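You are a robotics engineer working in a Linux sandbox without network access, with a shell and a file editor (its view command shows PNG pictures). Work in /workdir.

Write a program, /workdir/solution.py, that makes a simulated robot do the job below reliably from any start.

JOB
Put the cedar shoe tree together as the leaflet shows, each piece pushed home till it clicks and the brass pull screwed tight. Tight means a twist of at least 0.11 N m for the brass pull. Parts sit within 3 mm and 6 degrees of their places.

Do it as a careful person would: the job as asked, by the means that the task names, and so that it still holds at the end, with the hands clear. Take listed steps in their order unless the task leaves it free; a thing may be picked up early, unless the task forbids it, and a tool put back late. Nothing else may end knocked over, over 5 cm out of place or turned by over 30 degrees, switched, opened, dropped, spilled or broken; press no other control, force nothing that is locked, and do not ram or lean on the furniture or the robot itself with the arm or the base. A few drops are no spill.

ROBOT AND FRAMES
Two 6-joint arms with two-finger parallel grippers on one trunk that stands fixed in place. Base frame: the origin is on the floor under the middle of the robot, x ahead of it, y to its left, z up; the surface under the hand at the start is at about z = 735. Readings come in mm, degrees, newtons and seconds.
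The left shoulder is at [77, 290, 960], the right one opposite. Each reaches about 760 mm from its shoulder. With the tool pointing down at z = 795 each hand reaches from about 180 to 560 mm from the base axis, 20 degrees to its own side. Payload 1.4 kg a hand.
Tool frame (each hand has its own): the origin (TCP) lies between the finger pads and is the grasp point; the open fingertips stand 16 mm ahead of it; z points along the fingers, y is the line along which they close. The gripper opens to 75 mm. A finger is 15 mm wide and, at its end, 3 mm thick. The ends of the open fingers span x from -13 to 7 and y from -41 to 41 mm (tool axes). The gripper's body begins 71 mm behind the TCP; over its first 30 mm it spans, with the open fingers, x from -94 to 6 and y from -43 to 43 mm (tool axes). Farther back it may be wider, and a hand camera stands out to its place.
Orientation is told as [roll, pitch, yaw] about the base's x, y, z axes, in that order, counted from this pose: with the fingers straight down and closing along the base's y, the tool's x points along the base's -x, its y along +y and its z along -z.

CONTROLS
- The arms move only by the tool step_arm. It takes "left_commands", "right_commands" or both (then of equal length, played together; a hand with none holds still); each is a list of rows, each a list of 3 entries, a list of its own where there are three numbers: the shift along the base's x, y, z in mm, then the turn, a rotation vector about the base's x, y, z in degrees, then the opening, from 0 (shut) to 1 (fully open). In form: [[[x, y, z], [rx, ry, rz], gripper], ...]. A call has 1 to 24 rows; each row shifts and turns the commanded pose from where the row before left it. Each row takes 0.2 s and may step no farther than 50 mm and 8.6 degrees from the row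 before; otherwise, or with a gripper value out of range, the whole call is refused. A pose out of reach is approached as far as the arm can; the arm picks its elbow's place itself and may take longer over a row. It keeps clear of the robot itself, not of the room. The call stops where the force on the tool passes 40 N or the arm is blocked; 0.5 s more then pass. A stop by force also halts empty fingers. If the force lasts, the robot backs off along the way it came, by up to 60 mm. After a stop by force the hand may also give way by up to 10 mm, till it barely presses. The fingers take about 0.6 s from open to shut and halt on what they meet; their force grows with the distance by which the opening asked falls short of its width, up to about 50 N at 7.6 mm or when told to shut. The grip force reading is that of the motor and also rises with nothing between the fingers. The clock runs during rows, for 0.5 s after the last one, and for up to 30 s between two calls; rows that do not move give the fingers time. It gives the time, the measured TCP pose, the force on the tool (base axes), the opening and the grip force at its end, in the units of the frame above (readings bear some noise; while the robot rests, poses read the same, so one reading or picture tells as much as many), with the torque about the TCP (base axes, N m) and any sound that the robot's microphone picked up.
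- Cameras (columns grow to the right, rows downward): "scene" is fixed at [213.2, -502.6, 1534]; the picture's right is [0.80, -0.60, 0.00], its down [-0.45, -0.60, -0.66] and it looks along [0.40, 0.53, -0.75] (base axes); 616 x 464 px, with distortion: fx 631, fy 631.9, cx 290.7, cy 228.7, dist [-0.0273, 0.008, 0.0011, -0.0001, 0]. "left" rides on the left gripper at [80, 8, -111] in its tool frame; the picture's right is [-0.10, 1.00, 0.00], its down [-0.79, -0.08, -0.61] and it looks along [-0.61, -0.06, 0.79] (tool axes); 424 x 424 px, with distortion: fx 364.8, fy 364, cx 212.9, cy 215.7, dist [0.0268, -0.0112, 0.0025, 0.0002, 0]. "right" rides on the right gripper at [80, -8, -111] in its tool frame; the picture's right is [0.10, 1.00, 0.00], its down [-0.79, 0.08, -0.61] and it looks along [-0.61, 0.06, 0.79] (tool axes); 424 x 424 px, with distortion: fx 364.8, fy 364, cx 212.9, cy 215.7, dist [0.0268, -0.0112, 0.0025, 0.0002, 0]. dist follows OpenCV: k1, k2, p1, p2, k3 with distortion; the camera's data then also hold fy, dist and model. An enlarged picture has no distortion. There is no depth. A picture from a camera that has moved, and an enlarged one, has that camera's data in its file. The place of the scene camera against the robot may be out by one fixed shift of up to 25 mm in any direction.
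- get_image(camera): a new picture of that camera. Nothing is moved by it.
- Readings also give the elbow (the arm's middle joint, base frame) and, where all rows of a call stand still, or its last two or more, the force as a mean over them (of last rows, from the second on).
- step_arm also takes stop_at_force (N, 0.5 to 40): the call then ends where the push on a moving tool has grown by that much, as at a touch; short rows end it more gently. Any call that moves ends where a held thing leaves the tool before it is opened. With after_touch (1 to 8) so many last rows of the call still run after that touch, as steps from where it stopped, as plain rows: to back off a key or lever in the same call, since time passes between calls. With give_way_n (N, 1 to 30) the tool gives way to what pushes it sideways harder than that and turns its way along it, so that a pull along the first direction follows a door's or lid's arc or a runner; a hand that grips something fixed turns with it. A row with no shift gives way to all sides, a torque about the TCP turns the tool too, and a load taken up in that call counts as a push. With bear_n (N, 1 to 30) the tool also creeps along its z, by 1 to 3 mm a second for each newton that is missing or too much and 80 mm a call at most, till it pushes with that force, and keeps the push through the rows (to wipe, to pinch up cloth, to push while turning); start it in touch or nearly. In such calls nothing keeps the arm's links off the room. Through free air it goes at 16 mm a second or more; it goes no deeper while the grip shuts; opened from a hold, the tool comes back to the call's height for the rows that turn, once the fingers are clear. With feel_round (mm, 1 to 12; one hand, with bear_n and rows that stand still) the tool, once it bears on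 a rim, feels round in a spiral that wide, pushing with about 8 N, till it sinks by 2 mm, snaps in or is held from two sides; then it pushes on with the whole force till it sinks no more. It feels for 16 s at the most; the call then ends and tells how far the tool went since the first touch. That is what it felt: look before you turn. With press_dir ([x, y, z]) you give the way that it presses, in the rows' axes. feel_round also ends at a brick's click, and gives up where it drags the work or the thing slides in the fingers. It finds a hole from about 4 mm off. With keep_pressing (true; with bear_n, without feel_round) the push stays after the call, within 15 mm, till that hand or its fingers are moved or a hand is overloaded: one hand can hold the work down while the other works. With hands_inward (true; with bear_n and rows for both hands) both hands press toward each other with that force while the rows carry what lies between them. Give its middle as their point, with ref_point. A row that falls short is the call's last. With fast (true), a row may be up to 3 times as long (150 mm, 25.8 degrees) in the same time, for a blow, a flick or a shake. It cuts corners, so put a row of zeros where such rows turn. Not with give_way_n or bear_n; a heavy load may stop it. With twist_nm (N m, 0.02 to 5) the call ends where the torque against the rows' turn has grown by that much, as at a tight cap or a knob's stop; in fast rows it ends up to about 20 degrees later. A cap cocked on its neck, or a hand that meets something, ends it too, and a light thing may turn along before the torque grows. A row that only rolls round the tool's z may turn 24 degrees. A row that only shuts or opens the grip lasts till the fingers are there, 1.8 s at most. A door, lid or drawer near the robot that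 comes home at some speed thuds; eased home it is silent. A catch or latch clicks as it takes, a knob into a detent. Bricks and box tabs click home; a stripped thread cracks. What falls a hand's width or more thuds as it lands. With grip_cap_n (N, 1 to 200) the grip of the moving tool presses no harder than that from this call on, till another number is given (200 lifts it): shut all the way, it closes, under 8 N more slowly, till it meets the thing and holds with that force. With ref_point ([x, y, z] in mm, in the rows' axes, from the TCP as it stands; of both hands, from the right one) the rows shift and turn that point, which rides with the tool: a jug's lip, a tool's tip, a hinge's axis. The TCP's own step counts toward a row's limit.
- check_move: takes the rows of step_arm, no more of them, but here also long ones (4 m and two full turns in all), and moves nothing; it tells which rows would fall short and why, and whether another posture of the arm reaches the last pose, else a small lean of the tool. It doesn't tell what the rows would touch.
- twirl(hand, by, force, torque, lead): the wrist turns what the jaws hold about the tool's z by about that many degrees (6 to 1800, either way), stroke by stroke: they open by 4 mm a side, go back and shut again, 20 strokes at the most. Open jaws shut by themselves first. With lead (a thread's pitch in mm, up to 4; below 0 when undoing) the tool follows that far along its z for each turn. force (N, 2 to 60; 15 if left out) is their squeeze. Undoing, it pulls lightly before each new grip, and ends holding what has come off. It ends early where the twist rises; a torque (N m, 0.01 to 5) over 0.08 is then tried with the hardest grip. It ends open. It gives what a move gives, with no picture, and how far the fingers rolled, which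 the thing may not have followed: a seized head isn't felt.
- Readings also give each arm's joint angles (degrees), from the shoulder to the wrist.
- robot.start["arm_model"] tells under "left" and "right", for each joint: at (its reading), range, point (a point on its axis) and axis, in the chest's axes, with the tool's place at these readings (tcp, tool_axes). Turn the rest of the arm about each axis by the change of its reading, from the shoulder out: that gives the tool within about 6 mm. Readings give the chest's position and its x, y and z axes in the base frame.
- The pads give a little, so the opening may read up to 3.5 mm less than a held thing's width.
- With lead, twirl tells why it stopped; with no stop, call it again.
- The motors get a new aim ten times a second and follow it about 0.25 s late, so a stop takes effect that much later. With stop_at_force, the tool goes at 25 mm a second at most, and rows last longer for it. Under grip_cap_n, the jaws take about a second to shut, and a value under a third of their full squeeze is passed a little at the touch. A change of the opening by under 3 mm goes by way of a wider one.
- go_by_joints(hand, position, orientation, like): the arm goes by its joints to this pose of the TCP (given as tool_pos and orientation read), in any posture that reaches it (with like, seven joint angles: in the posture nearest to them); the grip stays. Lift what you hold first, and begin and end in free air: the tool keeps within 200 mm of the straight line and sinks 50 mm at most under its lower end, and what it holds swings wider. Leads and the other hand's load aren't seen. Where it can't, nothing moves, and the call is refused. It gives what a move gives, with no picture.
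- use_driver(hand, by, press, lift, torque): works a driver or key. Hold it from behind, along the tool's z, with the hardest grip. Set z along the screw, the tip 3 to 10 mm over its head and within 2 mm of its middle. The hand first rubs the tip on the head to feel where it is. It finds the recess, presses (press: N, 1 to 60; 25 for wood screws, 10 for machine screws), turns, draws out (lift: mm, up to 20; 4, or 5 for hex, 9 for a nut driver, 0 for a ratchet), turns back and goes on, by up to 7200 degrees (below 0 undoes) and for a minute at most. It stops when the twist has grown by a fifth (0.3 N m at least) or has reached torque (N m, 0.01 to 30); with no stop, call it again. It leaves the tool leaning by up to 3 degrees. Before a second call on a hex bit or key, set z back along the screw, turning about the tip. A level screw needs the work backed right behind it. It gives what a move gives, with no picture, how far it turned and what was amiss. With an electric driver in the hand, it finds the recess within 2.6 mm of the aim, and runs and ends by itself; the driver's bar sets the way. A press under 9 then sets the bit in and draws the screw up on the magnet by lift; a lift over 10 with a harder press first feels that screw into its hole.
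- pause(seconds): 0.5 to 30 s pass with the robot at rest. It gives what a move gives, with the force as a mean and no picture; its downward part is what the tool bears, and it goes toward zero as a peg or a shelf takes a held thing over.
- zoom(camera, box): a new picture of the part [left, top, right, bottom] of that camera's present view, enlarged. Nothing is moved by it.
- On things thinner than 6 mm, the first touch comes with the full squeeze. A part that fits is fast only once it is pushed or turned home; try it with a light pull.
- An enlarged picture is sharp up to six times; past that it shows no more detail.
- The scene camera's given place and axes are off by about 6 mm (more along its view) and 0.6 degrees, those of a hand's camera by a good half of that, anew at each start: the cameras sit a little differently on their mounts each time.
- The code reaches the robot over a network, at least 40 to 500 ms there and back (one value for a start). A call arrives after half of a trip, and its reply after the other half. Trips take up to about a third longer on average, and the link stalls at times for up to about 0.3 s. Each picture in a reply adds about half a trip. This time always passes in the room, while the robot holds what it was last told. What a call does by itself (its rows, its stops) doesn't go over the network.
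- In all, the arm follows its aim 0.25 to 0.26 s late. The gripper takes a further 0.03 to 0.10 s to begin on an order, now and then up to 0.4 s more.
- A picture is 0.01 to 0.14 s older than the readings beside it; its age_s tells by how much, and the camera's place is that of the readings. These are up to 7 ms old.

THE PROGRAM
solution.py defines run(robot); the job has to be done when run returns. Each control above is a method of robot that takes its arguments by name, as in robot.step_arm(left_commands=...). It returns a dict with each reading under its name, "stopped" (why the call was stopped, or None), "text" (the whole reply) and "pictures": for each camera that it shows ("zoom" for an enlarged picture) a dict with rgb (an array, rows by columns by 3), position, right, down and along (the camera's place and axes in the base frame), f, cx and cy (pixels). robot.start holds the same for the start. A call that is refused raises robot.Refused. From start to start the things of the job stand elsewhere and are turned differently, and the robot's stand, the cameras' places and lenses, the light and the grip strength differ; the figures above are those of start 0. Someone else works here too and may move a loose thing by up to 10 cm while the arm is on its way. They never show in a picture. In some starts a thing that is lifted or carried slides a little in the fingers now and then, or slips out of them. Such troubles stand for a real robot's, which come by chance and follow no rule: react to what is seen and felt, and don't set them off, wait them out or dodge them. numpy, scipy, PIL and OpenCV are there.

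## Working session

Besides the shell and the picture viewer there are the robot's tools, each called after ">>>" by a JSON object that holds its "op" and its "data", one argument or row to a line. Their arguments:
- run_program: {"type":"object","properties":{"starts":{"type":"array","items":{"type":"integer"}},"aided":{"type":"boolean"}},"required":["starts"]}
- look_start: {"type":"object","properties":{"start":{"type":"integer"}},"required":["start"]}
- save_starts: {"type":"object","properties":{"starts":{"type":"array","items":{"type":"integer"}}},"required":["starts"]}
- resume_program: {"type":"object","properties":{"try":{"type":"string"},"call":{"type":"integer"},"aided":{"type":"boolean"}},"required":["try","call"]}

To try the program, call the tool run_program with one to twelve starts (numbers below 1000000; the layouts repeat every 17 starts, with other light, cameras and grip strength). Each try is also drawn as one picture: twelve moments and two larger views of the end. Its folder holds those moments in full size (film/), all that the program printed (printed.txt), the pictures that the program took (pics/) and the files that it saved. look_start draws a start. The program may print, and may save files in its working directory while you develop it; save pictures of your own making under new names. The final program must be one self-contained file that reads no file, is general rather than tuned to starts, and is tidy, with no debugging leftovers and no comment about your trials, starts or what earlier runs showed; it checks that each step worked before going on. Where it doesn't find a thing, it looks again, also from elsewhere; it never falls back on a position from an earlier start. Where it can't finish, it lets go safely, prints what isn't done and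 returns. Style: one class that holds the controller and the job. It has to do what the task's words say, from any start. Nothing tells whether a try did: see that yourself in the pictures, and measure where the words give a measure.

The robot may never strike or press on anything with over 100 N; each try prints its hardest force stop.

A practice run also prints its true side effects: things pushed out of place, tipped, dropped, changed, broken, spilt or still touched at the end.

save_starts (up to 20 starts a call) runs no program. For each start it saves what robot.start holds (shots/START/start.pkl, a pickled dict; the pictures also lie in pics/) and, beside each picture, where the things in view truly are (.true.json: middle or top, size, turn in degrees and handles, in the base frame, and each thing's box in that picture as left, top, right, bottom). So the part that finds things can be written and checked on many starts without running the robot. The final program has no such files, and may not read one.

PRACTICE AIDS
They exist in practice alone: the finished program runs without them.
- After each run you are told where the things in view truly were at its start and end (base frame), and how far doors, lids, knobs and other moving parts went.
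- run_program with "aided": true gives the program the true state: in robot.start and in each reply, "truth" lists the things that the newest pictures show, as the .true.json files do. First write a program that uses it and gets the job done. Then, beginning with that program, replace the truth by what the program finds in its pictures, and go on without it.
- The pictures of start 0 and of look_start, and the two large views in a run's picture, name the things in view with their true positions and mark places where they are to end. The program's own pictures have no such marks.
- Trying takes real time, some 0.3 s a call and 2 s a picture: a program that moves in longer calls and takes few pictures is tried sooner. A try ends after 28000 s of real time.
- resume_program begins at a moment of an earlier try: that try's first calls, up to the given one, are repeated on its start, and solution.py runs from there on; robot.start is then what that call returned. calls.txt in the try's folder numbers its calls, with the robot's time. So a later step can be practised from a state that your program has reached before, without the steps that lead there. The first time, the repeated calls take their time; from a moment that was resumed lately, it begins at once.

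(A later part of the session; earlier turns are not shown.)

```bash
cd /workdir; cat src/00_head.py; cat src/02_helpers.py
```

```text
"""Puts the cedar shoe tree together: side wing, two tubes, heel block, brass pull.

The arms are soft and their readings are some degrees off, so every part is located by fitting
its outline in the hand cameras' pictures. One Kalman filter holds the parts' poses, the arms'
joint offsets and the cameras' mounts. Lengths are in mm, angles in degrees, forces in N.
"""
from functools import partial
from itertools import product
from types import SimpleNamespace as Record

import cv2
import numpy as np
from scipy.ndimage import gaussian_filter1d, map_coordinates
from scipy.spatial import ConvexHull, KDTree
from scipy.spatial.transform import Rotation

TABLE = 735.0
FULL_GAP = 75.0
DOWN = np.diag([-1.0, 1.0, -1.0, 1.0])
JOINTS = [0, 1, 3, 4, 5, 6]
STIFFNESS = np.array([80.0, 80.0, 80.0, 10.0, 10.0, 10.0])  # N m per radian
FRICTION = np.array([0.18, 0.35, 0.25, 0.2, 0.15, 0.2])  # lag of a moving joint
LEEWAY = np.array([[6, 6, 22, 8, 8, 9], [6, 6, 10, 8, 8, 9]]).T  # kept from the joints' limits

# A finger's sections in the tool frame: z, front x, back x, inner y, outer y.
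FINGER = np.array([[16, 3.5, -3.3, 0, 2.5], [15.3, 6.4, -5.3, 0, 2.7], [0, 6.5, -18.7, 0, 4],
                   [-12, 6.3, -29.6, 0.9, 7.7], [-20, 6.9, -34.8, 0.9, 10.5],
                   [-35, 6.8, -49.7, 1.7, 16.9], [-60, 7, -92, 1.5, 27]])
# The gripper's body and its camera: half the width, and the corners' x and z.
HAND = [(45, [(-64, -45), (-94, -62), (-94, -100), (-45, -160), (8, -160), (8, -45)]),
        (20, [(8, -100), (97, -98), (100, -120), (8, -160)])]
STRETCHED = 50  # with its elbow bent less than this, an arm swings easily
SHELF = (185.0, 915.0)  # front and top of the robot's own shelf
# How far beyond its outline a solid of each kind is taken to hide edges.
MARGINS = {"wood": 1.2, "brass": 1.2, "dark": 0.7, "hole": 2.5}

# Spots on the table to look at, and where a hand hovers to see what it is about to grip.
LOOKOUTS = [("right", (490, -180)), ("left", (460, 80)), ("right", (480, -400)),
            ("right", (590, -50)), ("right", (650, -290)), ("left", (570, 150)),
            ("right", (370, -80)), ("left", (360, 60)), ("right", (350, -300)),
            ("left", (450, 260)), ("left", (290, 260)), ("left", (270, 90)),
            ("right", (270, -100))]
HOVER = (25, 0, -95)
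NEAR = 480  # up to here the arms are steady enough to join parts
FARTHEST = 700.0  # beyond this there is only the leaflet, with its drawings of the parts
# Spots of the table that are checked for other things before a part is put down.
CELLS = np.array(list(product(range(220, 560, 8), range(-440, 441, 8), [TABLE])))

# Where the parts belong in the toe's frame, and how deep a tube sits in a block.
WING_SEAT = (0, -0.8, 0)
TUBE_SEATS = [(-35.5, 1, 14), (-35.5, 1, 36)]
HEEL_SEAT = (-68.5, -2.2, 0)
PULL_SEAT = (-90.5, -2.2, 50)
SOCKET = 20.0
# Aims tried one after another at a hole: across the camera's view, and along it.
SEARCH = [(0, 0), (0, 1.8), (0, -1.8), (1.8, 0), (-1.8, 0), (0, 3.6), (0, -3.6), (1.8, 2),
          (-1.8, 2), (1.8, -2), (-1.8, -2)]
TIGHT = 0.24  # N m as read: the 0.11 asked for, plus the joints' friction and noise

# How a part is gripped: fingertips' place in its frame, the hand's yaws and leans (the first is
# best), its largest roll, turns of the part that leave its shape alone, how far back the fingers
# clear it, their gap round it, its width, the squeeze.
TOE_GRIP = Record(tip=(37, 11.5, 6), yaws=(180, 174, 186), leans=(22, 16, 10), roll=24, turns=[0],
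                  clearance=55, gap=75, width=51, force=40)
PAIR_GRIP = Record(tip=(5, -5, 6), yaws=[180], leans=(20, 14, 26), roll=4, turns=[0],
                   clearance=60, gap=75, width=68, force=40)
WING_GRIP = Record(tip=(36, -28.5, 5), yaws=(180, 174, 168, 162, 186, 192), leans=(20, 15, 10),
                   roll=20, turns=[0], clearance=55, gap=35, width=24, force=35)
TUBE_GRIP = Record(tip=(-8, 0, -8), yaws=(0, 6, -6), leans=(20, 16), roll=24, turns=(0, 180),
                   clearance=40, gap=30, width=8, force=45)
HEEL_GRIP = Record(tip=(-20, 0, 12), yaws=(0, 6, -6, 12, -12), leans=(16, 12, 8), roll=20,
                   turns=[0], clearance=60, gap=72, width=52, force=40)
FETCH_GRIP = Record(tip=(2, 0, 9), yaws=[0], leans=(30, 35), roll=0, turns=(20, 0, 40, 60, 80, -20),
                    clearance=45, gap=46, width=24, force=35)
SCREW_GRIP = Record(tip=(0, 0, 8), yaws=[0], leans=[0], roll=0, turns=(-30, -60, 0, -90),
                    clearance=45, gap=46, width=24, force=35)
# For a pull that lies on its side: two grips that can stand it up, and one that can only move it.
RIGHTING_GRIPS = [Record(tip=(4.7, 0, 13.5), yaws=[yaw], leans=[lean], roll=0, turns=[0],
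                         clearance=45, gap=46, width=24, force=35)
                  for yaw, lean in ((180, -32), (0, 42))]
SHIFTING_GRIPS = [Record(tip=(8.5, 0, 17), yaws=[yaw], leans=leans, roll=0, turns=[0],
                         clearance=45, gap=46, width=24, force=35)
                  for yaw, leans in ((180, (-64, -49)), (0, (84, 99)))]
# The parted fingertips, just above the toe's front, before they hold it down.
STEADY_GRIP = Record(tip=(90, 0, 31), yaws=(180, 170, 190), leans=(38, 34), roll=0, turns=[0],
                     clearance=50, gap=26)

# What a piece of work needs round a part: free areas (x from, x to, y from, y to) and hand poses
# within reach (arm, fingertips, yaw, lean).
WING_WORK = Record(areas=[(-25, 120, -74, 44)],
                   poses=[("right", (36, -52, 13), 180, 20), ("right", (42, -66, 5), 180, 20),
                          ("right", (5, -5, 6), 180, 20), ("right", (37, 11.5, 6), 180, 22),
                          ("right", (65, -5, 87), 180, 20)])
REAR_WORK = Record(areas=[(-10, 120, -46, 42), (-195, 0, -20, 20), (-175, -60, -44, 40)],
                   poses=[("right", (90, 0, 23), 180, 38), ("right", (168, 0, 90), 180, 38),
                          ("right", (5, -5, 6), 180, 20), ("left", (-25, 1, 72), 0, 20),
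                          ("left", (-135, 1, 75), 0, 20), ("left", (-43, 1, 6), 0, 20),
                          ("left", (-135, -2, 8), 0, 16), ("left", (-90, -2, 58), -20, 0),
                          ("left", (-90, -2, 90), 30, 0), ("left", (-90, -2, 58), 60, 0)])
# The part of the tube rest that lies under one tube.
BED = [[x, y, 4] for x in range(-44, 45, 11) for y in (-17, 0, 17)]

# Corners of the wooden parts. Toe and wing share a frame: x runs from the rear face to the tip.
# The heel's x points out of its drilled face. All stand on z = 0.

Trouble = RuntimeError


def among(thing, things):
    return any(thing is other for other in things)


def frame(shift=(0, 0, 0), turn=(0, 0, 0)):
    """A pose from a position and a rotation vector."""
    pose = np.eye(4)
    pose[:3, :3] = cv2.Rodrigues(np.radians(np.asarray(turn, float)))[0]
    pose[:3, 3] = shift
    return pose


def inverse(pose):
    return np.linalg.inv(pose)


def rotvec(matrix):
    return Rotation.from_matrix(matrix[:3, :3]).as_rotvec(degrees=True)


def twist(start, end):
    """Shift and turn from one pose to another, in the first one's axes."""
    step = inverse(start) @ end
    return np.r_[step[:3, 3], rotvec(step)]


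def stride(start, end):
    """Shift and turn from one pose to another, in the base's axes."""
    return np.r_[end[:3, 3] - start[:3, 3], rotvec(end[:3, :3] @ start[:3, :3].T)]


def apart(first, second):
    return np.linalg.norm(first[:3, 3] - second[:3, 3])


def nudged(pose, step):
    return pose @ frame(step[:3], step[3:])


def shifted(pose, shift):
    return frame(shift) @ pose


def between(start, end, share):
    step = stride(start, end) * share
    pose = frame(turn=step[3:]) @ start
    pose[:3, 3] = start[:3, 3] + step[:3]
    return pose


def apply(pose, points):
    return np.asarray(points, float) @ pose[:3, :3].T + pose[:3, 3]


def heading(pose):
    return np.degrees(np.arctan2(pose[1, 0], pose[0, 0]))


def on_table(x, y, yaw):
    return frame((x, y, TABLE), (0, 0, yaw))


def paced(start, goals, speed):
    """Poses a row apart on straight lines through the goals, slower at both ends."""
    poses = [start]
    for goal in goals:
        first, step = poses[-1], stride(poses[-1], goal)
        length = max(np.linalg.norm(step[:3]), 6 * np.linalg.norm(step[3:]))
        if length > 0.01:
            shares = np.linspace(0, 1, 2 + int(length / speed))[1:]
            poses += [between(first, goal, share) for share in shares]
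    if len(poses) == 1:
        return poses
    while np.linalg.norm(stride(*poses[-2:])) > 10:
        poses.insert(-1, between(*poses[-2:], 0.55))
    if np.linalg.norm(stride(*poses[:2])) > 20:
        poses.insert(1, between(*poses[:2], 0.35))
    return poses[1:]


def room(site, areas, points):
    """How far each point stays from these areas round a site."""
    x, y, _ = apply(inverse(site), points).T
    return np.min([np.max([x0 - x, x - x1, y0 - y, y - y1], 0) for x0, x1, y0, y1 in areas], 0)


def hand_pose(tip, yaw, lean=0.0, roll=0.0):
    """The tool with its fingertips at tip, its body toward yaw, leaning to its camera's side."""
    return (frame(tip, (0, 0, yaw)) @ frame(turn=(roll, 0, 0)) @ frame(turn=(0, -lean, 0))
            @ DOWN @ frame((0, 0, -16)))


def piece(points, material, axis=(0, 0, 1)):
    """A convex solid with its corners, its bounding planes and, if it is round, its axis."""
    hull = ConvexHull(points)
    planes = np.unique(hull.equations.round(4), axis=0)
    return Record(points=np.asarray(points, float)[hull.vertices], planes=planes,
                  material=material, axis=np.array(axis, float))


def carved(corners):
    return piece([[float(v) for v in c.split(",")] for c in corners.split()], "wood")


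def turned(profile, pose=np.eye(4), material="brass"):
    """A round piece from (z, radius) pairs."""
    angles = np.radians(np.arange(0, 360, 15))
    rings = [np.c_[r * np.cos(angles), r * np.sin(angles), z + 0 * angles] for z, r in profile]
    return piece(apply(pose, np.vstack(rings)), material, pose[:3, 2])


def placed(part, pose):
    return piece(apply(pose, part.points), part.material, pose[:3, :3] @ part.axis)


def gripper_pieces(gap):
    """Both fingertips first, then the rest of the fingers and the body."""
    levels = [np.array([[x, y + gap / 2, z] for x in (front, back) for y in (inner, outer)])
              for z, front, back, inner, outer in FINGER]
    spans = [levels[:3]] + [levels[i:i + 2] for i in range(2, len(levels) - 1)]
    fingers = [piece(np.vstack(span) * [1, side, 1], "dark") for span in spans for side in (1, -1)]
    body = [[x, y, z] for x in (-94, 8) for y in (-80, 80) for z in (-100, -58)]
    return fingers + [piece(body, "dark")]


def forward(arm, q):
    """Tool pose and Jacobian (per degree) at these joint angles."""
    pose, axes, points = np.eye(4), [], []
    for axis, point, angle in zip(arm.axes, arm.points, q - arm.zero):
        axes.append(pose[:3, :3] @ axis)
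        points.append(apply(pose, point))
        joint = frame(turn=axis * angle)
        joint[:3, 3] = point - joint[:3, :3] @ point
        pose = pose @ joint
    pose = pose @ arm.zero_pose
    axes = np.array(axes)
    return pose, np.vstack([np.radians(np.cross(axes, pose[:3, 3] - points)).T, axes.T])


def joints_for(arm, goal, q, margin=0.0):
    """Joint angles near q that give this tool pose, and by how much they miss it."""
    weight = np.array([1, 1, 1, 4, 4, 4.0])
    for _ in range(40):
        pose, jacobian = forward(arm, q)
        miss = stride(pose, goal) * weight
        if np.abs(miss).max() < 0.01:
            break
        jacobian = jacobian * weight[:, None]
        step = np.linalg.solve(jacobian.T @ jacobian + 0.03 * np.eye(6), jacobian.T @ miss)
        step *= min(1.0, 20 / np.abs(step).max())
        q = np.clip(q + step, *(arm.limits + margin * np.array([1, -1])).T)
    return q, np.linalg.norm(miss)


def camera_pose(picture):
    axes = np.transpose([picture["right"], picture["down"], picture["along"]])
    return frame(picture["position"], rotvec(axes))


def project(view, points):
    return points[:, :2] / np.maximum(points[:, 2:], 1.0) * view.focal + view.centre


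def sample(image, pixels):
    return map_coordinates(image, [pixels[..., 1], pixels[..., 0]], order=1, mode="nearest")


def shows(mask, pixels):
    column, row = np.moveaxis(pixels.round().astype(int), -1, 0)
    return mask[row.clip(0, mask.shape[0] - 1), column.clip(0, mask.shape[1] - 1)]


def colour_maps(view, rgb, table):
    """Per material: a signal that falls across its edge, where it is, and where it is not."""
    red, green, blue = (rgb * table[1] / table).transpose(2, 0, 1)
    r, g, b = ((cv2.GaussianBlur(rgb, (0, 0), 0.8) + 6) / table).transpose(2, 0, 1)
    ruddy, yellow = np.log(r / g), np.log(g / b)
    view.signal = {"wood": red - green, "brass": green - 0.27 * red - 0.9 * blue,
                   "dark": -0.5 * red, "hole": -0.5 * red}
    view.patch = {"wood": (ruddy > 0.22) & (yellow < 0.55), "brass": yellow > 0.48}
    view.inside = {"wood": view.patch["wood"], "dark": (r < 0.55) & (ruddy < 0.2), "hole": r < 0.35,
                   "brass": (yellow > 0.6) | ((b < 0.55) & (yellow > 2 * ruddy))}
    view.outside = {"wood": (ruddy < 0.12) & (yellow < 0.25), "dark": r > 0.55,
                    "brass": (yellow < 0.42) | (ruddy > 0.3), "hole": (ruddy > 0.22) & (r > 0.2)}
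    view.murky = ((g < 0.36) & (ruddy < 0.15) & (yellow < 0.25)) | (r < 0.17)
    view.bare = (g > 0.36) & (np.abs(ruddy) < 0.12) & (np.abs(yellow) < 0.25)


def bare_beside(view, tube):
    """The share of bare table in what shows on both sides of a tube (camera frame)."""
    beside = apply(tube, list(product(range(-30, 31, 6), (-10, 10), [0])))
    return shows(view.bare, project(view, beside)).mean()


def outline(view, part, pose, spacing):
    """Points along a convex piece's outline (camera frame), with outward picture normals."""
    corners = apply(pose, part.points)
    corners = corners[corners[:, 2] > 12]
    if len(corners) < 4:
        return np.zeros((0, 3)), np.zeros((0, 2))
    pixels = project(view, corners)
    ring = cv2.convexHull(pixels.astype(np.float32), returnPoints=False)[:, 0]
    after = np.roll(ring, -1)
    sides = pixels[after] - pixels[ring]
    lengths = np.linalg.norm(sides, axis=1) + 1e-9
    ends = np.r_[0, np.cumsum(lengths)]
    along = np.arange(spacing / 2, ends[-1], spacing)
    side = np.searchsorted(ends, along) - 1
    share = ((along - ends[side]) / lengths[side])[:, None]
    first, second = corners[ring[side]], corners[after[side]]
    near, far = (1 - share) / first[:, 2:], share / second[:, 2:]
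    normals = sides[side][:, ::-1] * [1, -1] / lengths[side, None]
    return (first * near + second * far) / (near + far), normals


def covered(points, material, solids):
    """Which outline points lie behind a solid, or before brass, a hole or their own material."""
    hidden = np.zeros(len(points), bool)
    for kind, planes in solids:
        slope = points @ planes[:, :3].T
        cut = -planes[:, 3] / np.where(np.abs(slope) < 1e-9, 1e-9, slope)
        enter = np.where(slope < 0, cut, 0).max(1)
        leave = np.where(slope > 0, cut, np.inf).min(1)
        hidden |= (enter < leave) & ((enter < 1) | (kind in (material, "brass", "hole")))
    return hidden


def solid(part, pose, margin):
    planes = part.planes @ inverse(pose)
    planes[:, 3] -= margin
    return part.material, planes


def glancing_rim(part, rays, outward):
    """Width of the rim in which polished brass mirrors its background and so seems to end."""
    slant = 1 - (rays @ part.axis) ** 2 / (rays ** 2).sum(1) + 1e-6
    sideways = np.clip(1 - (outward @ part.axis) ** 2 / slant, 0, 1)
    return 0.11 * (part.material == "brass") * sideways / np.maximum(slant, 0.15)


def find_edges(view, pixels, normals, material, reach):
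    """Distance along each normal to the material's edge, and whether there is one."""
    steps = np.arange(-reach - 3, reach + 3.01, 0.5)
    track = pixels[:, None] + normals[:, None] * steps[None, :, None]
    fall = -gaussian_filter1d(sample(view.signal[material], track), 1.6, axis=1, order=1)
    sharp = fall - gaussian_filter1d(fall, 6.0, axis=1) > 0.3
    inside, outside = shows(view.inside[material], track), shows(view.outside[material], track)
    fitting = (inside[:, :-12] | inside[:, 2:-10]) & (outside[:, 12:] | outside[:, 10:-2])
    score = (fall * sharp)[:, 6:-6] * fitting * np.exp(-0.5 * (steps[6:-6] / reach) ** 2)
    best, index = score.argmax(1) + 6, np.arange(len(pixels))
    before, peak, after = fall[index, best - 1], fall[index, best], fall[index, best + 1]
    fine = np.clip(0.5 * (before - after) / np.minimum(before - 2 * peak + after, -1e-9), -1, 1)
    return steps[best] + 0.5 * fine, score.max(1) > 0.5
```

```bash
cd /workdir; cat src/04_move.py
```

```text
    def look(self, arm, *wanted):
        """Takes a picture and follows all parts in it. True if the wanted ones are seen."""
        view = self.picture(arm)
        if not arm.calibrated and arm.gap > FULL_GAP - 2:
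            arm.calibrated = bool(self.track(view, None, view.grippers[arm.name][:4]))
        for thing in sorted(self.things, key=lambda thing: thing.holder is not arm):
            needed, known = among(thing, wanted), thing.pose is not None
            seen = known and self.track(view, thing, thing.pieces, needed)
            from_behind = known and inverse(self.seen_from(view, thing))[0, 3] < -60
            if not seen and thing.holes and from_behind:
                seen = self.track(view, thing, thing.holes, needed) or seen
            if not seen and (needed or (seen is False and known and not thing.holder)):
                seen = self.detect(view, thing) or seen
            if seen and among(thing, self.tubes) and thing.pose[2, 3] > TABLE + 10:
                self.beds[thing.name] = apply(thing.pose, BED)
            thing.seen = seen
        if self.camera(view)[2, 3] > TABLE + 280:
            self.map_table(view)
        return all(thing.seen for thing in wanted)

    def map_table(self, view):
        """Notes which spots of the table this picture shows, and which of them are bare."""
        points = apply(inverse(self.camera(view)), CELLS)
        pixels = project(view, points)
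        shown = ((pixels > 2) & (pixels < view.size - 3)).all(1)
        known = [solid(part, pose, 8.0) for part, pose in self.solids(view)]
        shown[shown] = ~covered(points[shown], None, known)
        self.surveyed |= shown
        self.bare |= shown & shows(view.bare, pixels)

    def see(self, arm, *wanted, dimly=()):
        """Makes sure, with a second picture if need be, that these things are in sight; of those
        that may show only dimly, that they have not gone."""
        for _ in range(2):
            self.look(arm, *wanted, *dimly)
            missing = [thing for thing in wanted if not thing.seen]
            missing += [thing for thing in dimly if thing.seen is False]
            if not missing:
                return
        raise Trouble(f"the {missing[0].name} is not where it should be")

    # ---- Moving

    def drive(self, arm, path, **options):
        """Sends an arm through commanded poses. Gives the reason if it was stopped."""
        rows = []
        for pose in path:
            start, step = arm.command, stride(arm.command, pose)
            count = 1 + int(max(np.linalg.norm(step[:3]) / 49, np.linalg.norm(step[3:]) / 8.4))
            for share in np.arange(1, count + 1) / count:
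                step = stride(arm.command, between(start, pose, share))
                shift, turn = step[:3].round(1), step[3:].round(2)
                rows.append([shift.tolist(), turn.tolist(), arm.opening])
                spot = arm.command[:3, 3] + shift
                arm.command = frame(turn=turn) @ arm.command
                arm.command[:3, 3] = spot
        for first in range(0, len(rows), 24):
            commands = {arm.name + "_commands": rows[first:first + 24]}
            try:
                reply = self.sense(self.robot.step_arm(**commands, **options))
            except self.robot.Refused as refusal:
                arm.command, arm.astray = arm.read, True
                raise Trouble(f"a move was refused ({refusal})") from refusal
            for hand in self.arms if reply["stopped"] else []:
                hand.command, hand.astray = hand.read, True
            for thing in self.things:
                if thing.holder and thing.holder.gap < 0.4 * thing.grip.width:
                    self.forget(thing)
                    raise Trouble(f"the {thing.name} has slipped out of the fingers")
            if "out of reach" in reply["text"]:
                arm.command, arm.astray = arm.read, True
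            if reply["stopped"] or "out of reach" in reply["text"]:
                return reply["stopped"]
        return None

    def settle(self, arm):
        """Waits till an arm has stopped swinging."""
        for _ in range(5):
            before = arm.read
            self.drive(arm, [arm.command])
            if np.linalg.norm(stride(before, arm.read)) < 1.0:
                break

    def commands(self, arm, poses, loads=None):
        """Commands that take the tool through true poses, allowing for friction and for loads."""
        q, path = arm.q + arm.offsets, []
        for index, pose in enumerate(poses):
            before, q = q, joints_for(arm, pose, q)[0]
            arm.way = np.clip((q - before) / 0.04, -1, 1)
            arm.aim = q - arm.offsets + arm.sag + FRICTION * arm.way
            if loads is not None:
                force, point = loads[index]
                wrench = np.r_[np.degrees(force), np.cross(point - pose[:3, 3], force)] / 1000
                arm.aim = arm.aim + np.degrees(forward(arm, q)[1].T @ wrench / STIFFNESS)
            count = 1 + int(np.abs(q - before)[:3].max() / 9)
            path += [forward(arm, arm.aim - (q - before) * left / count)[0]
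                     for left in reversed(range(count))]
        return path

    def glide(self, arm, *goals, speed):
        """Moves through true poses, wherever that ends; speed is in mm a row."""
        stretched = joints_for(arm, goals[-1], arm.q)[0][2] < STRETCHED
        path = self.commands(arm, paced(self.tool(arm), goals, speed / (1 + stretched)))
        if stretched:
            # Spread over the time of one swing, the last step does not set the arm swinging.
            before = ([arm.command] + path)[-2]
            path[-1:] = [between(before, path[-1], share) for share in np.linspace(0.2, 1, 5)]
        stopped = self.drive(arm, path + path[-1:] * 2)
        if stopped and "left the tool" not in stopped:
            raise Trouble(f"the {arm.name} arm was stopped ({stopped})")

    def move(self, arm, *goals, speed=40.0, corrections=0, may_touch=False):
        """Moves through free air, learning by how much the arm sags. After a stop or a wide miss
        (astray), the pose that the robot aims at is taken anew from where the arm has ended up."""
        for count in range(corrections + 3):
            self.glide(arm, *goals, speed=speed)
            if apart(self.tool(arm), goals[-1]) > 5:
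                self.settle(arm)
            misses = [apart(self.tool(arm), goal) for goal in goals]
            wide, lag = misses[-1] > 6, arm.aim - arm.q - FRICTION * arm.way
            if wide and may_touch and not arm.astray:
                break
            if arm.astray or wide or np.abs(lag).max() > 3:
                arm.sag, arm.astray = arm.sag / 2, False
                arm.command = forward(arm, arm.q + arm.sag + FRICTION * arm.way)[0]
            else:
                arm.sag = arm.sag + 0.5 * np.abs(arm.way) * (lag - arm.sag)
            there = misses[-1] < 1 and np.linalg.norm(stride(self.tool(arm), goals[-1])[3:]) < 0.5
            if there or (count >= corrections and not wide) or (goals[1:] and min(misses) > 30):
                break
            goals = goals[1 + np.argmin(misses):] or goals[-1:]
        if misses[-1] > (10 if may_touch else 16):
            raise Trouble(f"the {arm.name} hand fell {misses[-1]:.0f} mm short of its goal")

    def travel(self, arm, goal, height=100.0):
        """Moves to a pose with the tool this high over the table, turning as the wrist allows."""
        start, level = self.tool(arm), TABLE + height
        step = stride(start, goal)
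        if np.linalg.norm(step[:2]) < 25 and np.abs(step[3:]).max() < 30:
            return self.move(arm, goal)
        first, last = [shifted(end, (0, 0, max(0.0, level - end[2, 3]))) for end in (start, goal)]
        return self.move(arm, first, *self.arc(arm, first, last), goal)

    def arc(self, arm, first, last):
        """Poses on the straight line from one to another, turned as the joints would turn them."""
        q_first, q_last = joints_for(arm, first, arm.q)[0], self.posture(arm, last)[0]
        route = []
        for share in np.linspace(0, 1, 2 + int(np.abs(q_last - q_first).max() / 30))[1:-1]:
            pose = forward(arm, q_first + share * (q_last - q_first))[0]
            pose[:3, 3] = between(first, last, share)[:3, 3]
            route.append(pose)
        return route + [last]

    def set_gap(self, arm, gap, rows=1, **options):
        arm.opening = float(np.clip(gap / FULL_GAP, 0, 1))
        self.drive(arm, [arm.command] * rows, **options)

    def posture(self, arm, pose, margin=0.0):
        """The joint angles for a pose, with the elbow up, and by how much they miss it."""
        toward = pose[:2, 3] - arm.points[0, :2]
        bearing = np.degrees(np.arctan2(toward[1], toward[0]))
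        roll = (heading(pose @ DOWN) - bearing + 180) % 360 - 180
        signs = np.sign([arm.axes[0, 2], -arm.axes[5] @ arm.zero_pose[:3, 2]])
        seed = np.array([signs[0] * bearing, 40, 110, 30, 90, signs[1] * np.clip(roll, -100, 100)])
        return joints_for(arm, pose, seed, margin)

    def reachable(self, arm, pose, points=(), spare=0.0):
        """Whether the arm reaches a pose with the hand clear of shelf, table and these points."""
        for part in self.hand:
            x, _, z = apply(pose, part.points).T
            planes = solid(part, pose, 3.0)[1]
            if (z < np.where(x < SHELF[0], SHELF[1], TABLE + 3)).any():
                return False
            if len(points) and (points @ planes[:, :3].T + planes[:, 3]).max(1).min() < 0:
                return False
        return self.posture(arm, pose, LEEWAY + spare + np.outer(arm.offsets, (1, -1)))[1] < 0.5
```

```bash
cd /workdir; cat src/03_core.py
```

```text
class ShoeTreeJob:
    """The controller (sensing, seeing, moving) and the steps of the job."""

    def __init__(self, robot):
        self.robot = robot
        self.left, self.right = self.arms = [self.make_arm("left", 0), self.make_arm("right", 12)]
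        along_x = frame(turn=(0, 90, 0))
        tube = [turned([(-53.5, 2.8), (-51.3, 4.5), (51.3, 4.5), (53.5, 2.8)], along_x)]
        pull = [turned([(12, 7.7), (16, 12.3), (24.3, 12.3), (27.3, 8.5), (28.7, 3)]),
                turned([(0, 7.7), (12, 7.7)])]
        stud = turned([(50, 3), (60.5, 3), (62, 1.8)], frame((-22, 0, 0)))
        self.hand = [piece([[x, y, z] for x, z in corners for y in (-half, half)], "dark")
                     for half, corners in HAND]
        standing = [Record(pose=np.eye(4), yaws=range(0, 360, 12))]
        lying = [Record(pose=frame((0, 0, z)), yaws=range(-180, 0, 6)) for z in (18, 4.5)]
        upright = Record(pose=np.eye(4), yaws=[0])
        fallen = Record(pose=frame((0, 0, 7.4), (0, 74, 0)), yaws=range(0, 360, 20))
        self.things = []
        self.toe = self.make_thing("toe block", [carved(TOE_CORNERS)], TOE_GRIP, standing)
        self.toe.holes = [turned([(-0.2, 4.8), (0, 4.8)], frame((0, y, z + 0.6)) @ along_x, "hole")
                          for _, y, z in TUBE_SEATS]
        self.wing = self.make_thing("side wing", [carved(WING_CORNERS)], WING_GRIP, standing)
        self.heel = self.make_thing("heel block", [carved(HEEL_CORNERS), stud], HEEL_GRIP, standing)
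        self.tubes = [self.make_thing(name, tube, TUBE_GRIP, lying, spin=3)
                      for name in ("first tube", "second tube")]
        self.pull = self.make_thing("brass pull", pull, SCREW_GRIP, [upright, fallen], spin=5)
        self.beds, self.surveyed, self.bare = {}, *np.zeros((2, len(CELLS)), bool)
        arm_spread = [1.5, 2, 2, 2.5, 2.5, 2.5, 4, 3, 5, 0.3, 0.3, 0.3]
        self.cov = np.diag(np.r_[arm_spread, arm_spread, np.zeros(6 * len(self.things))] ** 2)
        self.clicks = self.fitted = 0
        self.sense(robot.start)
        for arm in self.arms:
            arm.command, arm.opening = arm.read, min(1.0, arm.gap / FULL_GAP)
            arm.camera = inverse(arm.read) @ camera_pose(robot.start["pictures"][arm.name])

    def make_arm(self, name, slot):
        start = self.robot.start
        model = start["arm_model"][name]
        chest = np.eye(4)
        chest[:3, :3], chest[:3, 3] = np.transpose(start["chest axes"]), start["chest position"]
        axes = np.array(model["axis"])[JOINTS] @ chest[:3, :3].T
        tool = Rotation.from_matrix(chest[:3, :3] @ np.transpose(model["tool_axes"]))
        return Record(name=name, slot=slot, zero=np.array(model["at"])[JOINTS],
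                      limits=np.array(model["range"])[JOINTS],
                      axes=axes / np.linalg.norm(axes, axis=1)[:, None],
                      points=apply(chest, np.array(model["point"])[JOINTS]),
                      zero_pose=frame(apply(chest, model["tcp"]), tool.as_rotvec(degrees=True)),
                      offsets=np.zeros(6), mount=np.zeros(6), sag=np.zeros(6), way=np.zeros(6),
                      q=None, table_colour=None, calibrated=False, astray=False)

    def make_thing(self, name, pieces, grip, rests, spin=None):
        """rests: the ways it can lie on the table; spin: the turn that its outline doesn't show."""
        thing = Record(name=name, pieces=pieces, grip=grip, rests=rests, spin=spin, holes=[],
                       pose=None, origin=None, last=None, holder=None, seen=None,
                       slot=24 + 6 * len(self.things), middle=pieces[0].points.mean(0))
        self.things.append(thing)
        return thing

    # ---- What is known: readings and the filter

    def sense(self, reply):
        """Takes in a reply's readings."""
        for arm in self.arms:
            turn = Rotation.from_euler("xyz", reply[arm.name + "_orientation"], degrees=True)
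            pose = frame(reply[arm.name + "_tool_pos"], turn.as_rotvec(degrees=True)) @ DOWN
            self.note_pose(arm, pose, np.array(reply[arm.name + "_joint angles"])[JOINTS])
            arm.gap, arm.twist = reply[arm.name + "_finger_gap"], reply[arm.name + "_ft_torque"][2]
        self.clicks += "snap" in reply["text"] or "click" in reply["text"]
        return reply

    def note_pose(self, arm, pose, angles):
        """Notes a tool's pose as read. The joint offsets grow less sure as the arm moves."""
        q = joints_for(arm, pose, angles, -5.0)[0]
        if arm.q is not None:
            moved, index = np.abs(q - arm.q), arm.slot + np.arange(6)
            self.cov[index, index] += (0.002 * moved + 0.0008 * moved.mean()
                                       + 0.01 * np.minimum(moved, 1.0))
        arm.read, arm.q = pose, q

    def tool(self, arm, change=None):
        """The true pose of an arm's tool."""
        extra = 0 if change is None else change[arm.slot:arm.slot + 6]
        return forward(arm, arm.q + arm.offsets + extra)[0]

    def where(self, thing, change=None):
        """The true pose of a thing in the base frame."""
        pose = thing.pose if change is None else nudged(thing.pose, change[thing.slot:][:6])
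        return self.tool(thing.holder, change) @ pose if thing.holder else pose

    def camera(self, view, change=None):
        arm = view.arm
        mount = arm.mount + (0 if change is None else change[arm.slot + 6:arm.slot + 12])
        return self.tool(arm, change) @ shifted(arm.camera, mount[:3]) @ frame(turn=mount[3:])

    def seen_from(self, view, thing, change=None):
        """A thing's pose in the camera's frame; None stands for the camera's own gripper."""
        pose = self.where(thing, change) if thing else self.tool(view.arm, change)
        return inverse(self.camera(view, change)) @ pose

    def sensitivity(self, view, thing, change):
        """How that pose changes with the filter's state."""
        slots = set(range(view.arm.slot, view.arm.slot + 12))
        if thing:
            slots |= set(range(thing.slot, thing.slot + 6))
            if thing.holder:
                slots |= set(range(thing.holder.slot, thing.holder.slot + 6))
        pose, jacobian = self.seen_from(view, thing, change), np.zeros((6, len(change)))
        for slot in slots:
            probe = change.copy()
            probe[slot] += 0.01
            jacobian[:, slot] = twist(pose, self.seen_from(view, thing, probe)) / 0.01
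        return pose, jacobian

    def absorb(self, view, thing, fit):
        """Updates the filter with a fitted outline."""
        change = np.zeros(len(self.cov))
        for _ in range(3):
            pose, jacobian = self.sensitivity(view, thing, change)
            spread = jacobian @ self.cov @ jacobian.T + 0.12 ** 2 * np.eye(6)
            gain = self.cov @ jacobian.T @ np.linalg.inv(np.eye(6) + fit.weight @ spread)
            change = gain @ (fit.pull - fit.weight @ (twist(fit.pose, pose) - jacobian @ change))
        self.cov -= gain @ fit.weight @ jacobian @ self.cov
        self.cov = (self.cov + self.cov.T) / 2
        for arm in self.arms:
            arm.offsets = arm.offsets + change[arm.slot:arm.slot + 6]
            arm.mount = arm.mount + change[arm.slot + 6:arm.slot + 12]
        for other in self.things:
            if other.pose is not None:
                other.pose = nudged(other.pose, change[other.slot:other.slot + 6])

    def doubt(self, thing, shift, turn, afresh=False):
        """Allows that a thing has moved: along the table, or between the fingers."""
        block = slice(thing.slot, thing.slot + 6)
        if afresh:
            self.cov[block, :] = self.cov[:, block] = 0
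        if thing.holder:
            to_thing = np.kron(np.eye(2), thing.pose[:3, :3].T)
            to_thing[:3, 3:] = np.radians(np.cross(thing.pose[:3, :3].T, thing.pose[:3, 3])) * -1
            spread = to_thing * [shift, shift / 3, shift, turn / 2, turn, turn / 2]
        else:
            rise = min(shift, 3.0) * (thing.pose[2, 3] > TABLE + 40)
            spread = np.kron(np.eye(2), thing.pose[:3, :3].T) * [shift, shift, rise, 0, 0, turn]
        if thing.spin:
            spread[thing.spin] = 0
        self.cov[block, block] += spread @ spread.T

    def lay(self, thing, pose, shift=3.0, turn=3.0):
        """Notes that a thing lies on the table at about this pose."""
        rest = min(thing.rests, key=lambda rest: np.linalg.norm(
            (pose[2] - rest.pose[2] - (0, 0, 0, TABLE)) * (30, 30, 30, 1)))
        yaw = heading(pose @ inverse(rest.pose)) if len(rest.yaws) > 1 else 0.0
        thing.holder, thing.pose = None, on_table(*pose[:2, 3], yaw) @ rest.pose
        self.doubt(thing, shift, turn, afresh=True)

    def forget(self, thing):
        """Notes that a thing has to be found anew, and where it was last."""
        if thing.pose is not None:
            thing.last = apply(self.where(thing), thing.middle)[:2]
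        thing.holder = thing.pose = None

    # ---- Seeing

    def picture(self, arm):
        """A hand camera's view, taken once the arm has stopped swinging."""
        for _ in range(6):
            before, picture = arm.read, self.robot.get_image(camera=arm.name)["pictures"][arm.name]
            self.note_pose(arm, camera_pose(picture) @ inverse(arm.camera), arm.q)
            if np.linalg.norm(stride(before, arm.read)) < 2.2:
                break
        rgb = picture["rgb"].astype(np.float32)
        view = Record(arm=arm, size=np.array(rgb.shape[1::-1]),
                      focal=np.array([picture["f"], picture.get("fy", picture["f"])]),
                      centre=np.array([picture["cx"], picture["cy"]]))
        lens = np.c_[np.r_[np.diag(view.focal), [[0, 0]]], np.r_[view.centre, 1]]
        grid = cv2.initUndistortRectifyMap(lens, np.array(picture.get("dist", np.zeros(5))), None,
                                           lens, rgb.shape[1::-1], cv2.CV_32FC1)
        rgb = cv2.remap(rgb, *grid, cv2.INTER_CUBIC, borderMode=cv2.BORDER_REPLICATE).clip(0)
        if arm.table_colour is None:
            arm.table_colour = np.median(rgb[20:170, 60:-60].reshape(-1, 3), axis=0) + 6
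        colour_maps(view, rgb, arm.table_colour)
        view.grippers = {hand.name: gripper_pieces(hand.gap) for hand in self.arms}
        return view

    def solids(self, view, apart_from=None):
        """All known things and both grippers, as (piece, pose in the camera's frame)."""
        back, found = inverse(self.camera(view)), []
        for thing in self.things:
            if thing is not apart_from and thing.pose is not None:
                found += [(part, back @ self.where(thing)) for part in thing.pieces + thing.holes]
        for hand in self.arms:
            if hand is not apart_from:
                pose = back @ self.tool(hand)
                found += [(part, pose) for part in view.grippers[hand.name]]
        return found

    def measure(self, view, pieces, pose, reach, others):
        """Edge offsets (mm) along the visible outline, and how a change of pose moves them."""
        rows, whole = [], 0
        for part in pieces:
            scale = max(apply(pose, part.points)[:, 2].mean(), 60) / view.focal[0]
            points, normals = outline(view, part, pose, max(2.0, 1.2 / scale))
            pixels = project(view, points)
            seam = 2.0 * (part.material == "wood")
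            siblings = [solid(other, pose, 0.3 + seam * (other.material == "wood"))
                        for other in pieces if other is not part]
            keep = ~covered(points, part.material, siblings)
            whole += keep.sum()
            keep &= ((pixels > 5) & (pixels < view.size - 6)).all(1)
            keep[keep] = ~covered(points[keep], part.material, others)
            if not keep.any():
                continue
            points, normals, pixels = points[keep], normals[keep], pixels[keep]
            offsets, found = find_edges(view, pixels, normals, part.material,
                                        np.ceil(max(1.5, reach / scale)))
            refuted = (shows(view.outside[part.material] & ~view.murky, pixels - 2.5 * normals)
                       | shows(view.inside[part.material] & ~view.murky, pixels + 2.5 * normals))
            scales = points[:, 2] / view.focal[0]
            outward = np.c_[normals, -(normals * points[:, :2]).sum(1) / points[:, 2]]
            outward = outward @ pose[:3, :3]
            lever = np.radians(np.cross(apply(inverse(pose), points), outward))
            sector = np.floor(np.arctan2(normals[:, 1], normals[:, 0]) * 4 / np.pi)
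            rim = glancing_rim(part, points @ pose[:3, :3], outward)
            table = np.c_[outward, lever, scales, rim, offsets * scales + rim, found, sector]
            rows.append(table[found | refuted])
        rows = np.vstack(rows) if rows else np.zeros((0, 11))
        return rows[:, :8], rows[:, 8], rows[:, 9] > 0, rows[:, 10], whole

    def fit(self, view, thing, pieces, start, spread, reach):
        """Fits an outline from a guessed pose; quality is the share of it that lies on edges."""
        others = [solid(part, pose, MARGINS[part.material])
                  for part, pose in self.solids(view, thing or view.arm)]
        # Beside the pose, two biases are fitted: of all edges, and of the brass's mirroring rim.
        prior = np.diag(1 / np.r_[np.ones(6), 0.3, 0.05 if thing and thing.holder else 1.0] ** 2)
        prior[:6, :6] = np.linalg.inv(spread + 0.12 ** 2 * np.eye(6))
        state, reaches = np.zeros(8), [reach]
        while reaches[-1] > 0.8:
            reaches.append(reaches[-1] * 0.75)
        for reach in reaches + reaches[-1:] * 2:
            pose = nudged(start, state[:6])
            slopes, offsets, found, sectors, whole = self.measure(view, pieces, pose, reach, others)
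            if found.sum() < 8:
                return Record(quality=0.0, shown=len(found) / max(whole, 1), count=len(found))
            pixel, error = slopes[:, 6], offsets - slopes[:, 6:] @ state[6:]
            noise = np.hypot(np.hypot(0.25, 0.5 * pixel), 0.4 * reach)
            weights = found / noise ** 2 / (1 + (2 * error / noise) ** 2)
            normal = slopes.T @ (slopes * weights[:, None])
            state += np.linalg.solve(normal + prior, slopes.T @ (weights * error) - prior @ state)
        pull = slopes.T @ (weights * offsets)
        lump = normal[:6, 6:] @ np.linalg.inv(normal[6:, 6:] + prior[6:, 6:])
        close = found & (np.abs(error) < np.maximum(0.45, 0.8 * pixel) + 0.7 * slopes[:, 7])
        _, sector, crowd = np.unique(sectors, return_inverse=True, return_counts=True)
        quality = np.average(close, weights=1 / np.maximum(crowd[sector], 4))
        strain = state @ prior @ state
        if among(thing, self.tubes) and not thing.holder:
            # Its outline hardly tells a tube on the rest from one on the table; the ground does.
            raised = np.sign(thing.pose[2, 3] - TABLE - 10)
            quality -= 2 * max(0.0, raised * (bare_beside(view, pose) - 0.55))
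        return Record(pose=pose, weight=normal[:6, :6] - lump @ normal[6:, :6],
                      pull=pull[:6] - lump @ pull[6:], shown=len(found) / whole, count=len(found),
                      quality=quality - 0.01 * max(0.0, strain - 20), strain=strain)

    def expect(self, view, thing):
        """Where a thing should show in the camera's frame, and the covariance of that."""
        pose, jacobian = self.sensitivity(view, thing, np.zeros(len(self.cov)))
        return pose, jacobian @ self.cov @ jacobian.T

    def track(self, view, thing, pieces, needed=True):
        """Looks for pieces where they are expected. True: seen; False: gone; None: unclear."""
        settled, best = self.cov, None
        for shift, turn, penalty in [(0.15, 0.15, 0.0), (4.0, 6.0, 0.06)][:1 + needed]:
            self.cov = settled.copy()
            if thing:
                self.doubt(thing, shift, turn)
            pose, spread = self.expect(view, thing)
            sigma = np.sqrt(np.abs(np.diag(spread)))
            reach = np.clip(2 * (sigma[:3].max() + 0.8 * sigma[3:].max()), 2.0, 10.0)
            fit = self.fit(view, thing, pieces, pose, spread, reach)
            fit.cov, fit.quality = self.cov, fit.quality - penalty
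            fit.hidden = fit.count < (40 if not needed else 10 if fit.shown > 0.2 else 20)
            if not best or (fit.quality > best.quality and not fit.hidden):
                best = fit
            if best.hidden or best.quality > 0.92:
                break
        if best.hidden or best.quality < (0.6 if needed else 0.8):
            self.cov = settled
            return None if best.hidden or best.quality > 0.5 else False
        self.cov = best.cov
        self.absorb(view, thing, best)
        return True

    def guesses(self, view, thing):
        """Poses on the table at which a thing's shape covers patches of its colour, best first."""
        material, camera = thing.pieces[0].material, self.camera(view)
        mask = cv2.morphologyEx(view.patch[material].astype(np.uint8), cv2.MORPH_CLOSE,
                                np.ones((3, 3)))
        evidence = 2 * mask.astype(np.float32) - 1
        for part, pose in self.solids(view, thing):
            corners = apply(pose, part.points)
            if (corners[:, 2] > 12).all():
                hull = cv2.convexHull(project(view, corners).astype(np.int32))
                cv2.fillConvexPoly(evidence, hull, 0)
            elif part.material == "dark":
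                evidence[view.murky] = 0

        def under(pixel, lying):
            """The thing, lying this way, where its outline shows round this pixel."""
            aim, centre = pixel, apply(lying, thing.middle)
            for _ in range(3):
                ray = camera[:3, :3] @ np.r_[(aim - view.centre) / view.focal, 1]
                spot = camera[:3, 3] + ray * (camera[2, 3] - centre[2]) / max(-ray[2], 0.1)
                pose = shifted(lying, spot - centre)
                corners = apply(inverse(camera) @ pose, thing.pieces[0].points)
                aim = aim + np.clip(pixel - project(view, corners).mean(0), -50, 50)
            return pose

        ways = [on_table(0, 0, yaw) @ rest.pose for rest in thing.rests for yaw in rest.yaws]
        pad, found = 150, []
        padded = cv2.copyMakeBorder(evidence, pad, pad, pad, pad, cv2.BORDER_CONSTANT, value=0)
        _, _, boxes, middles = cv2.connectedComponentsWithStats((evidence > 0).astype(np.uint8))
        for (x, y, width, height, area), middle in zip(boxes[1:], middles[1:]):
            for lying in ways if area > 60 else []:
                pose = inverse(camera) @ under(middle, lying)
                shapes = [project(view, apply(pose, part.points)) - middle
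                          for part in thing.pieces[:2] if part.material == material]
                half = int(np.abs(np.vstack(shapes)).max()) + 5
                if half > pad or pose[2, 3] > 2.1 * (camera[2, 3] - TABLE):
                    continue
                stamp = np.zeros((2 * half + 1, 2 * half + 1), np.float32)
                for shape in shapes:
                    hull = cv2.convexHull((8 * (shape + half)).astype(np.int32))
                    cv2.fillConvexPoly(stamp, hull, 1, shift=3)
                if area < 0.25 * stamp.sum():
                    continue
                rim = cv2.dilate(stamp, np.ones((7, 7))) - stamp
                window = padded[y + pad - half:y + height + pad + half,
                                x + pad - half:x + width + pad + half]
                scores = cv2.matchTemplate(window, stamp / stamp.sum() - rim / rim.sum(),
                                           cv2.TM_CCORR)
                _, score, _, peak = cv2.minMaxLoc(scores)
                found.append((score, under(np.add(peak, (x, y)), lying)))
        found.sort(key=lambda guess: -guess[0])
        chosen = []
        for score, pose in found:
            gaps = [twist(pose @ frame(thing.middle), other @ frame(thing.middle))
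                    for other in chosen]
            new = all(np.linalg.norm(gap[:3]) > 12 or np.linalg.norm(gap[3:]) > 21 for gap in gaps)
            if score > 0.8 and new and pose[0, 3] < FARTHEST and len(chosen) < 10:
                chosen.append(pose)
        if thing is self.pull and self.toe.pose is not None and not among(self.heel, self.things):
            chosen.append(self.over_stud(3, 0))
        return chosen

    def slips(self, thing):
        """Poses to which a held thing may have slid or swung round in the fingers."""
        down = -self.tool(thing.holder)[2, :3] * [1, 0, 1]
        return [frame(down * drop, (0, swing, 0)) @ thing.pose
                for drop in (0, 10, -10, 20) for swing in (0, -15, 15, -30, 30)]

    def detect(self, view, thing):
        """Looks for a thing anywhere in this picture: on the table, or between the fingers."""
        known, settled, fits = thing.pose, self.cov.copy(), []
        for pose in self.slips(thing) if thing.holder else self.guesses(view, thing):
            thing.pose = pose
            self.doubt(thing, 6.0, 8.0, afresh=True)
            fit = self.fit(view, thing, thing.pieces, *self.expect(view, thing), 5.0)
            if fit.quality > 0.75 and (fit.count > 25 if thing.holder else fit.shown > 0.6):
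                unusual = abs(pose[2, 3] - TABLE - thing.rests[0].pose[2, 3]) > 1
                fit.guess, fit.score = pose, 100 * fit.quality - fit.strain - 8 * unusual
                fits.append(fit)
        thing.pose, self.cov = known, settled
        if known is not None:
            pose, spread = self.expect(view, thing)
            for fit in sorted(fits, key=lambda fit: -fit.score):
                gap = twist(pose, fit.pose)
                blend = np.eye(6) + (spread + np.eye(6)) @ fit.weight
                alike = thing.holder or abs(fit.guess[2, 3] - known[2, 3]) < 5
                if alike and gap @ fit.weight @ np.linalg.solve(blend, gap) < 25:
                    self.absorb(view, thing, fit)
                    return True
        if not fits:
            return False
        best = max(fits, key=lambda fit: fit.score)
        # Any small brass thing looks somewhat like the pull.
        if thing is self.pull and not thing.holder and (
                best.quality < 0.88 or best.shown < 0.9
                or (best.guess[2, 2] < 0.9 and best.pose[2, 3] > 520)):
            return False
        thing.pose = best.guess
        self.doubt(thing, 8.0 if thing.holder else 50.0, 15.0, afresh=True)
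        self.absorb(view, thing, best)
        return True
```

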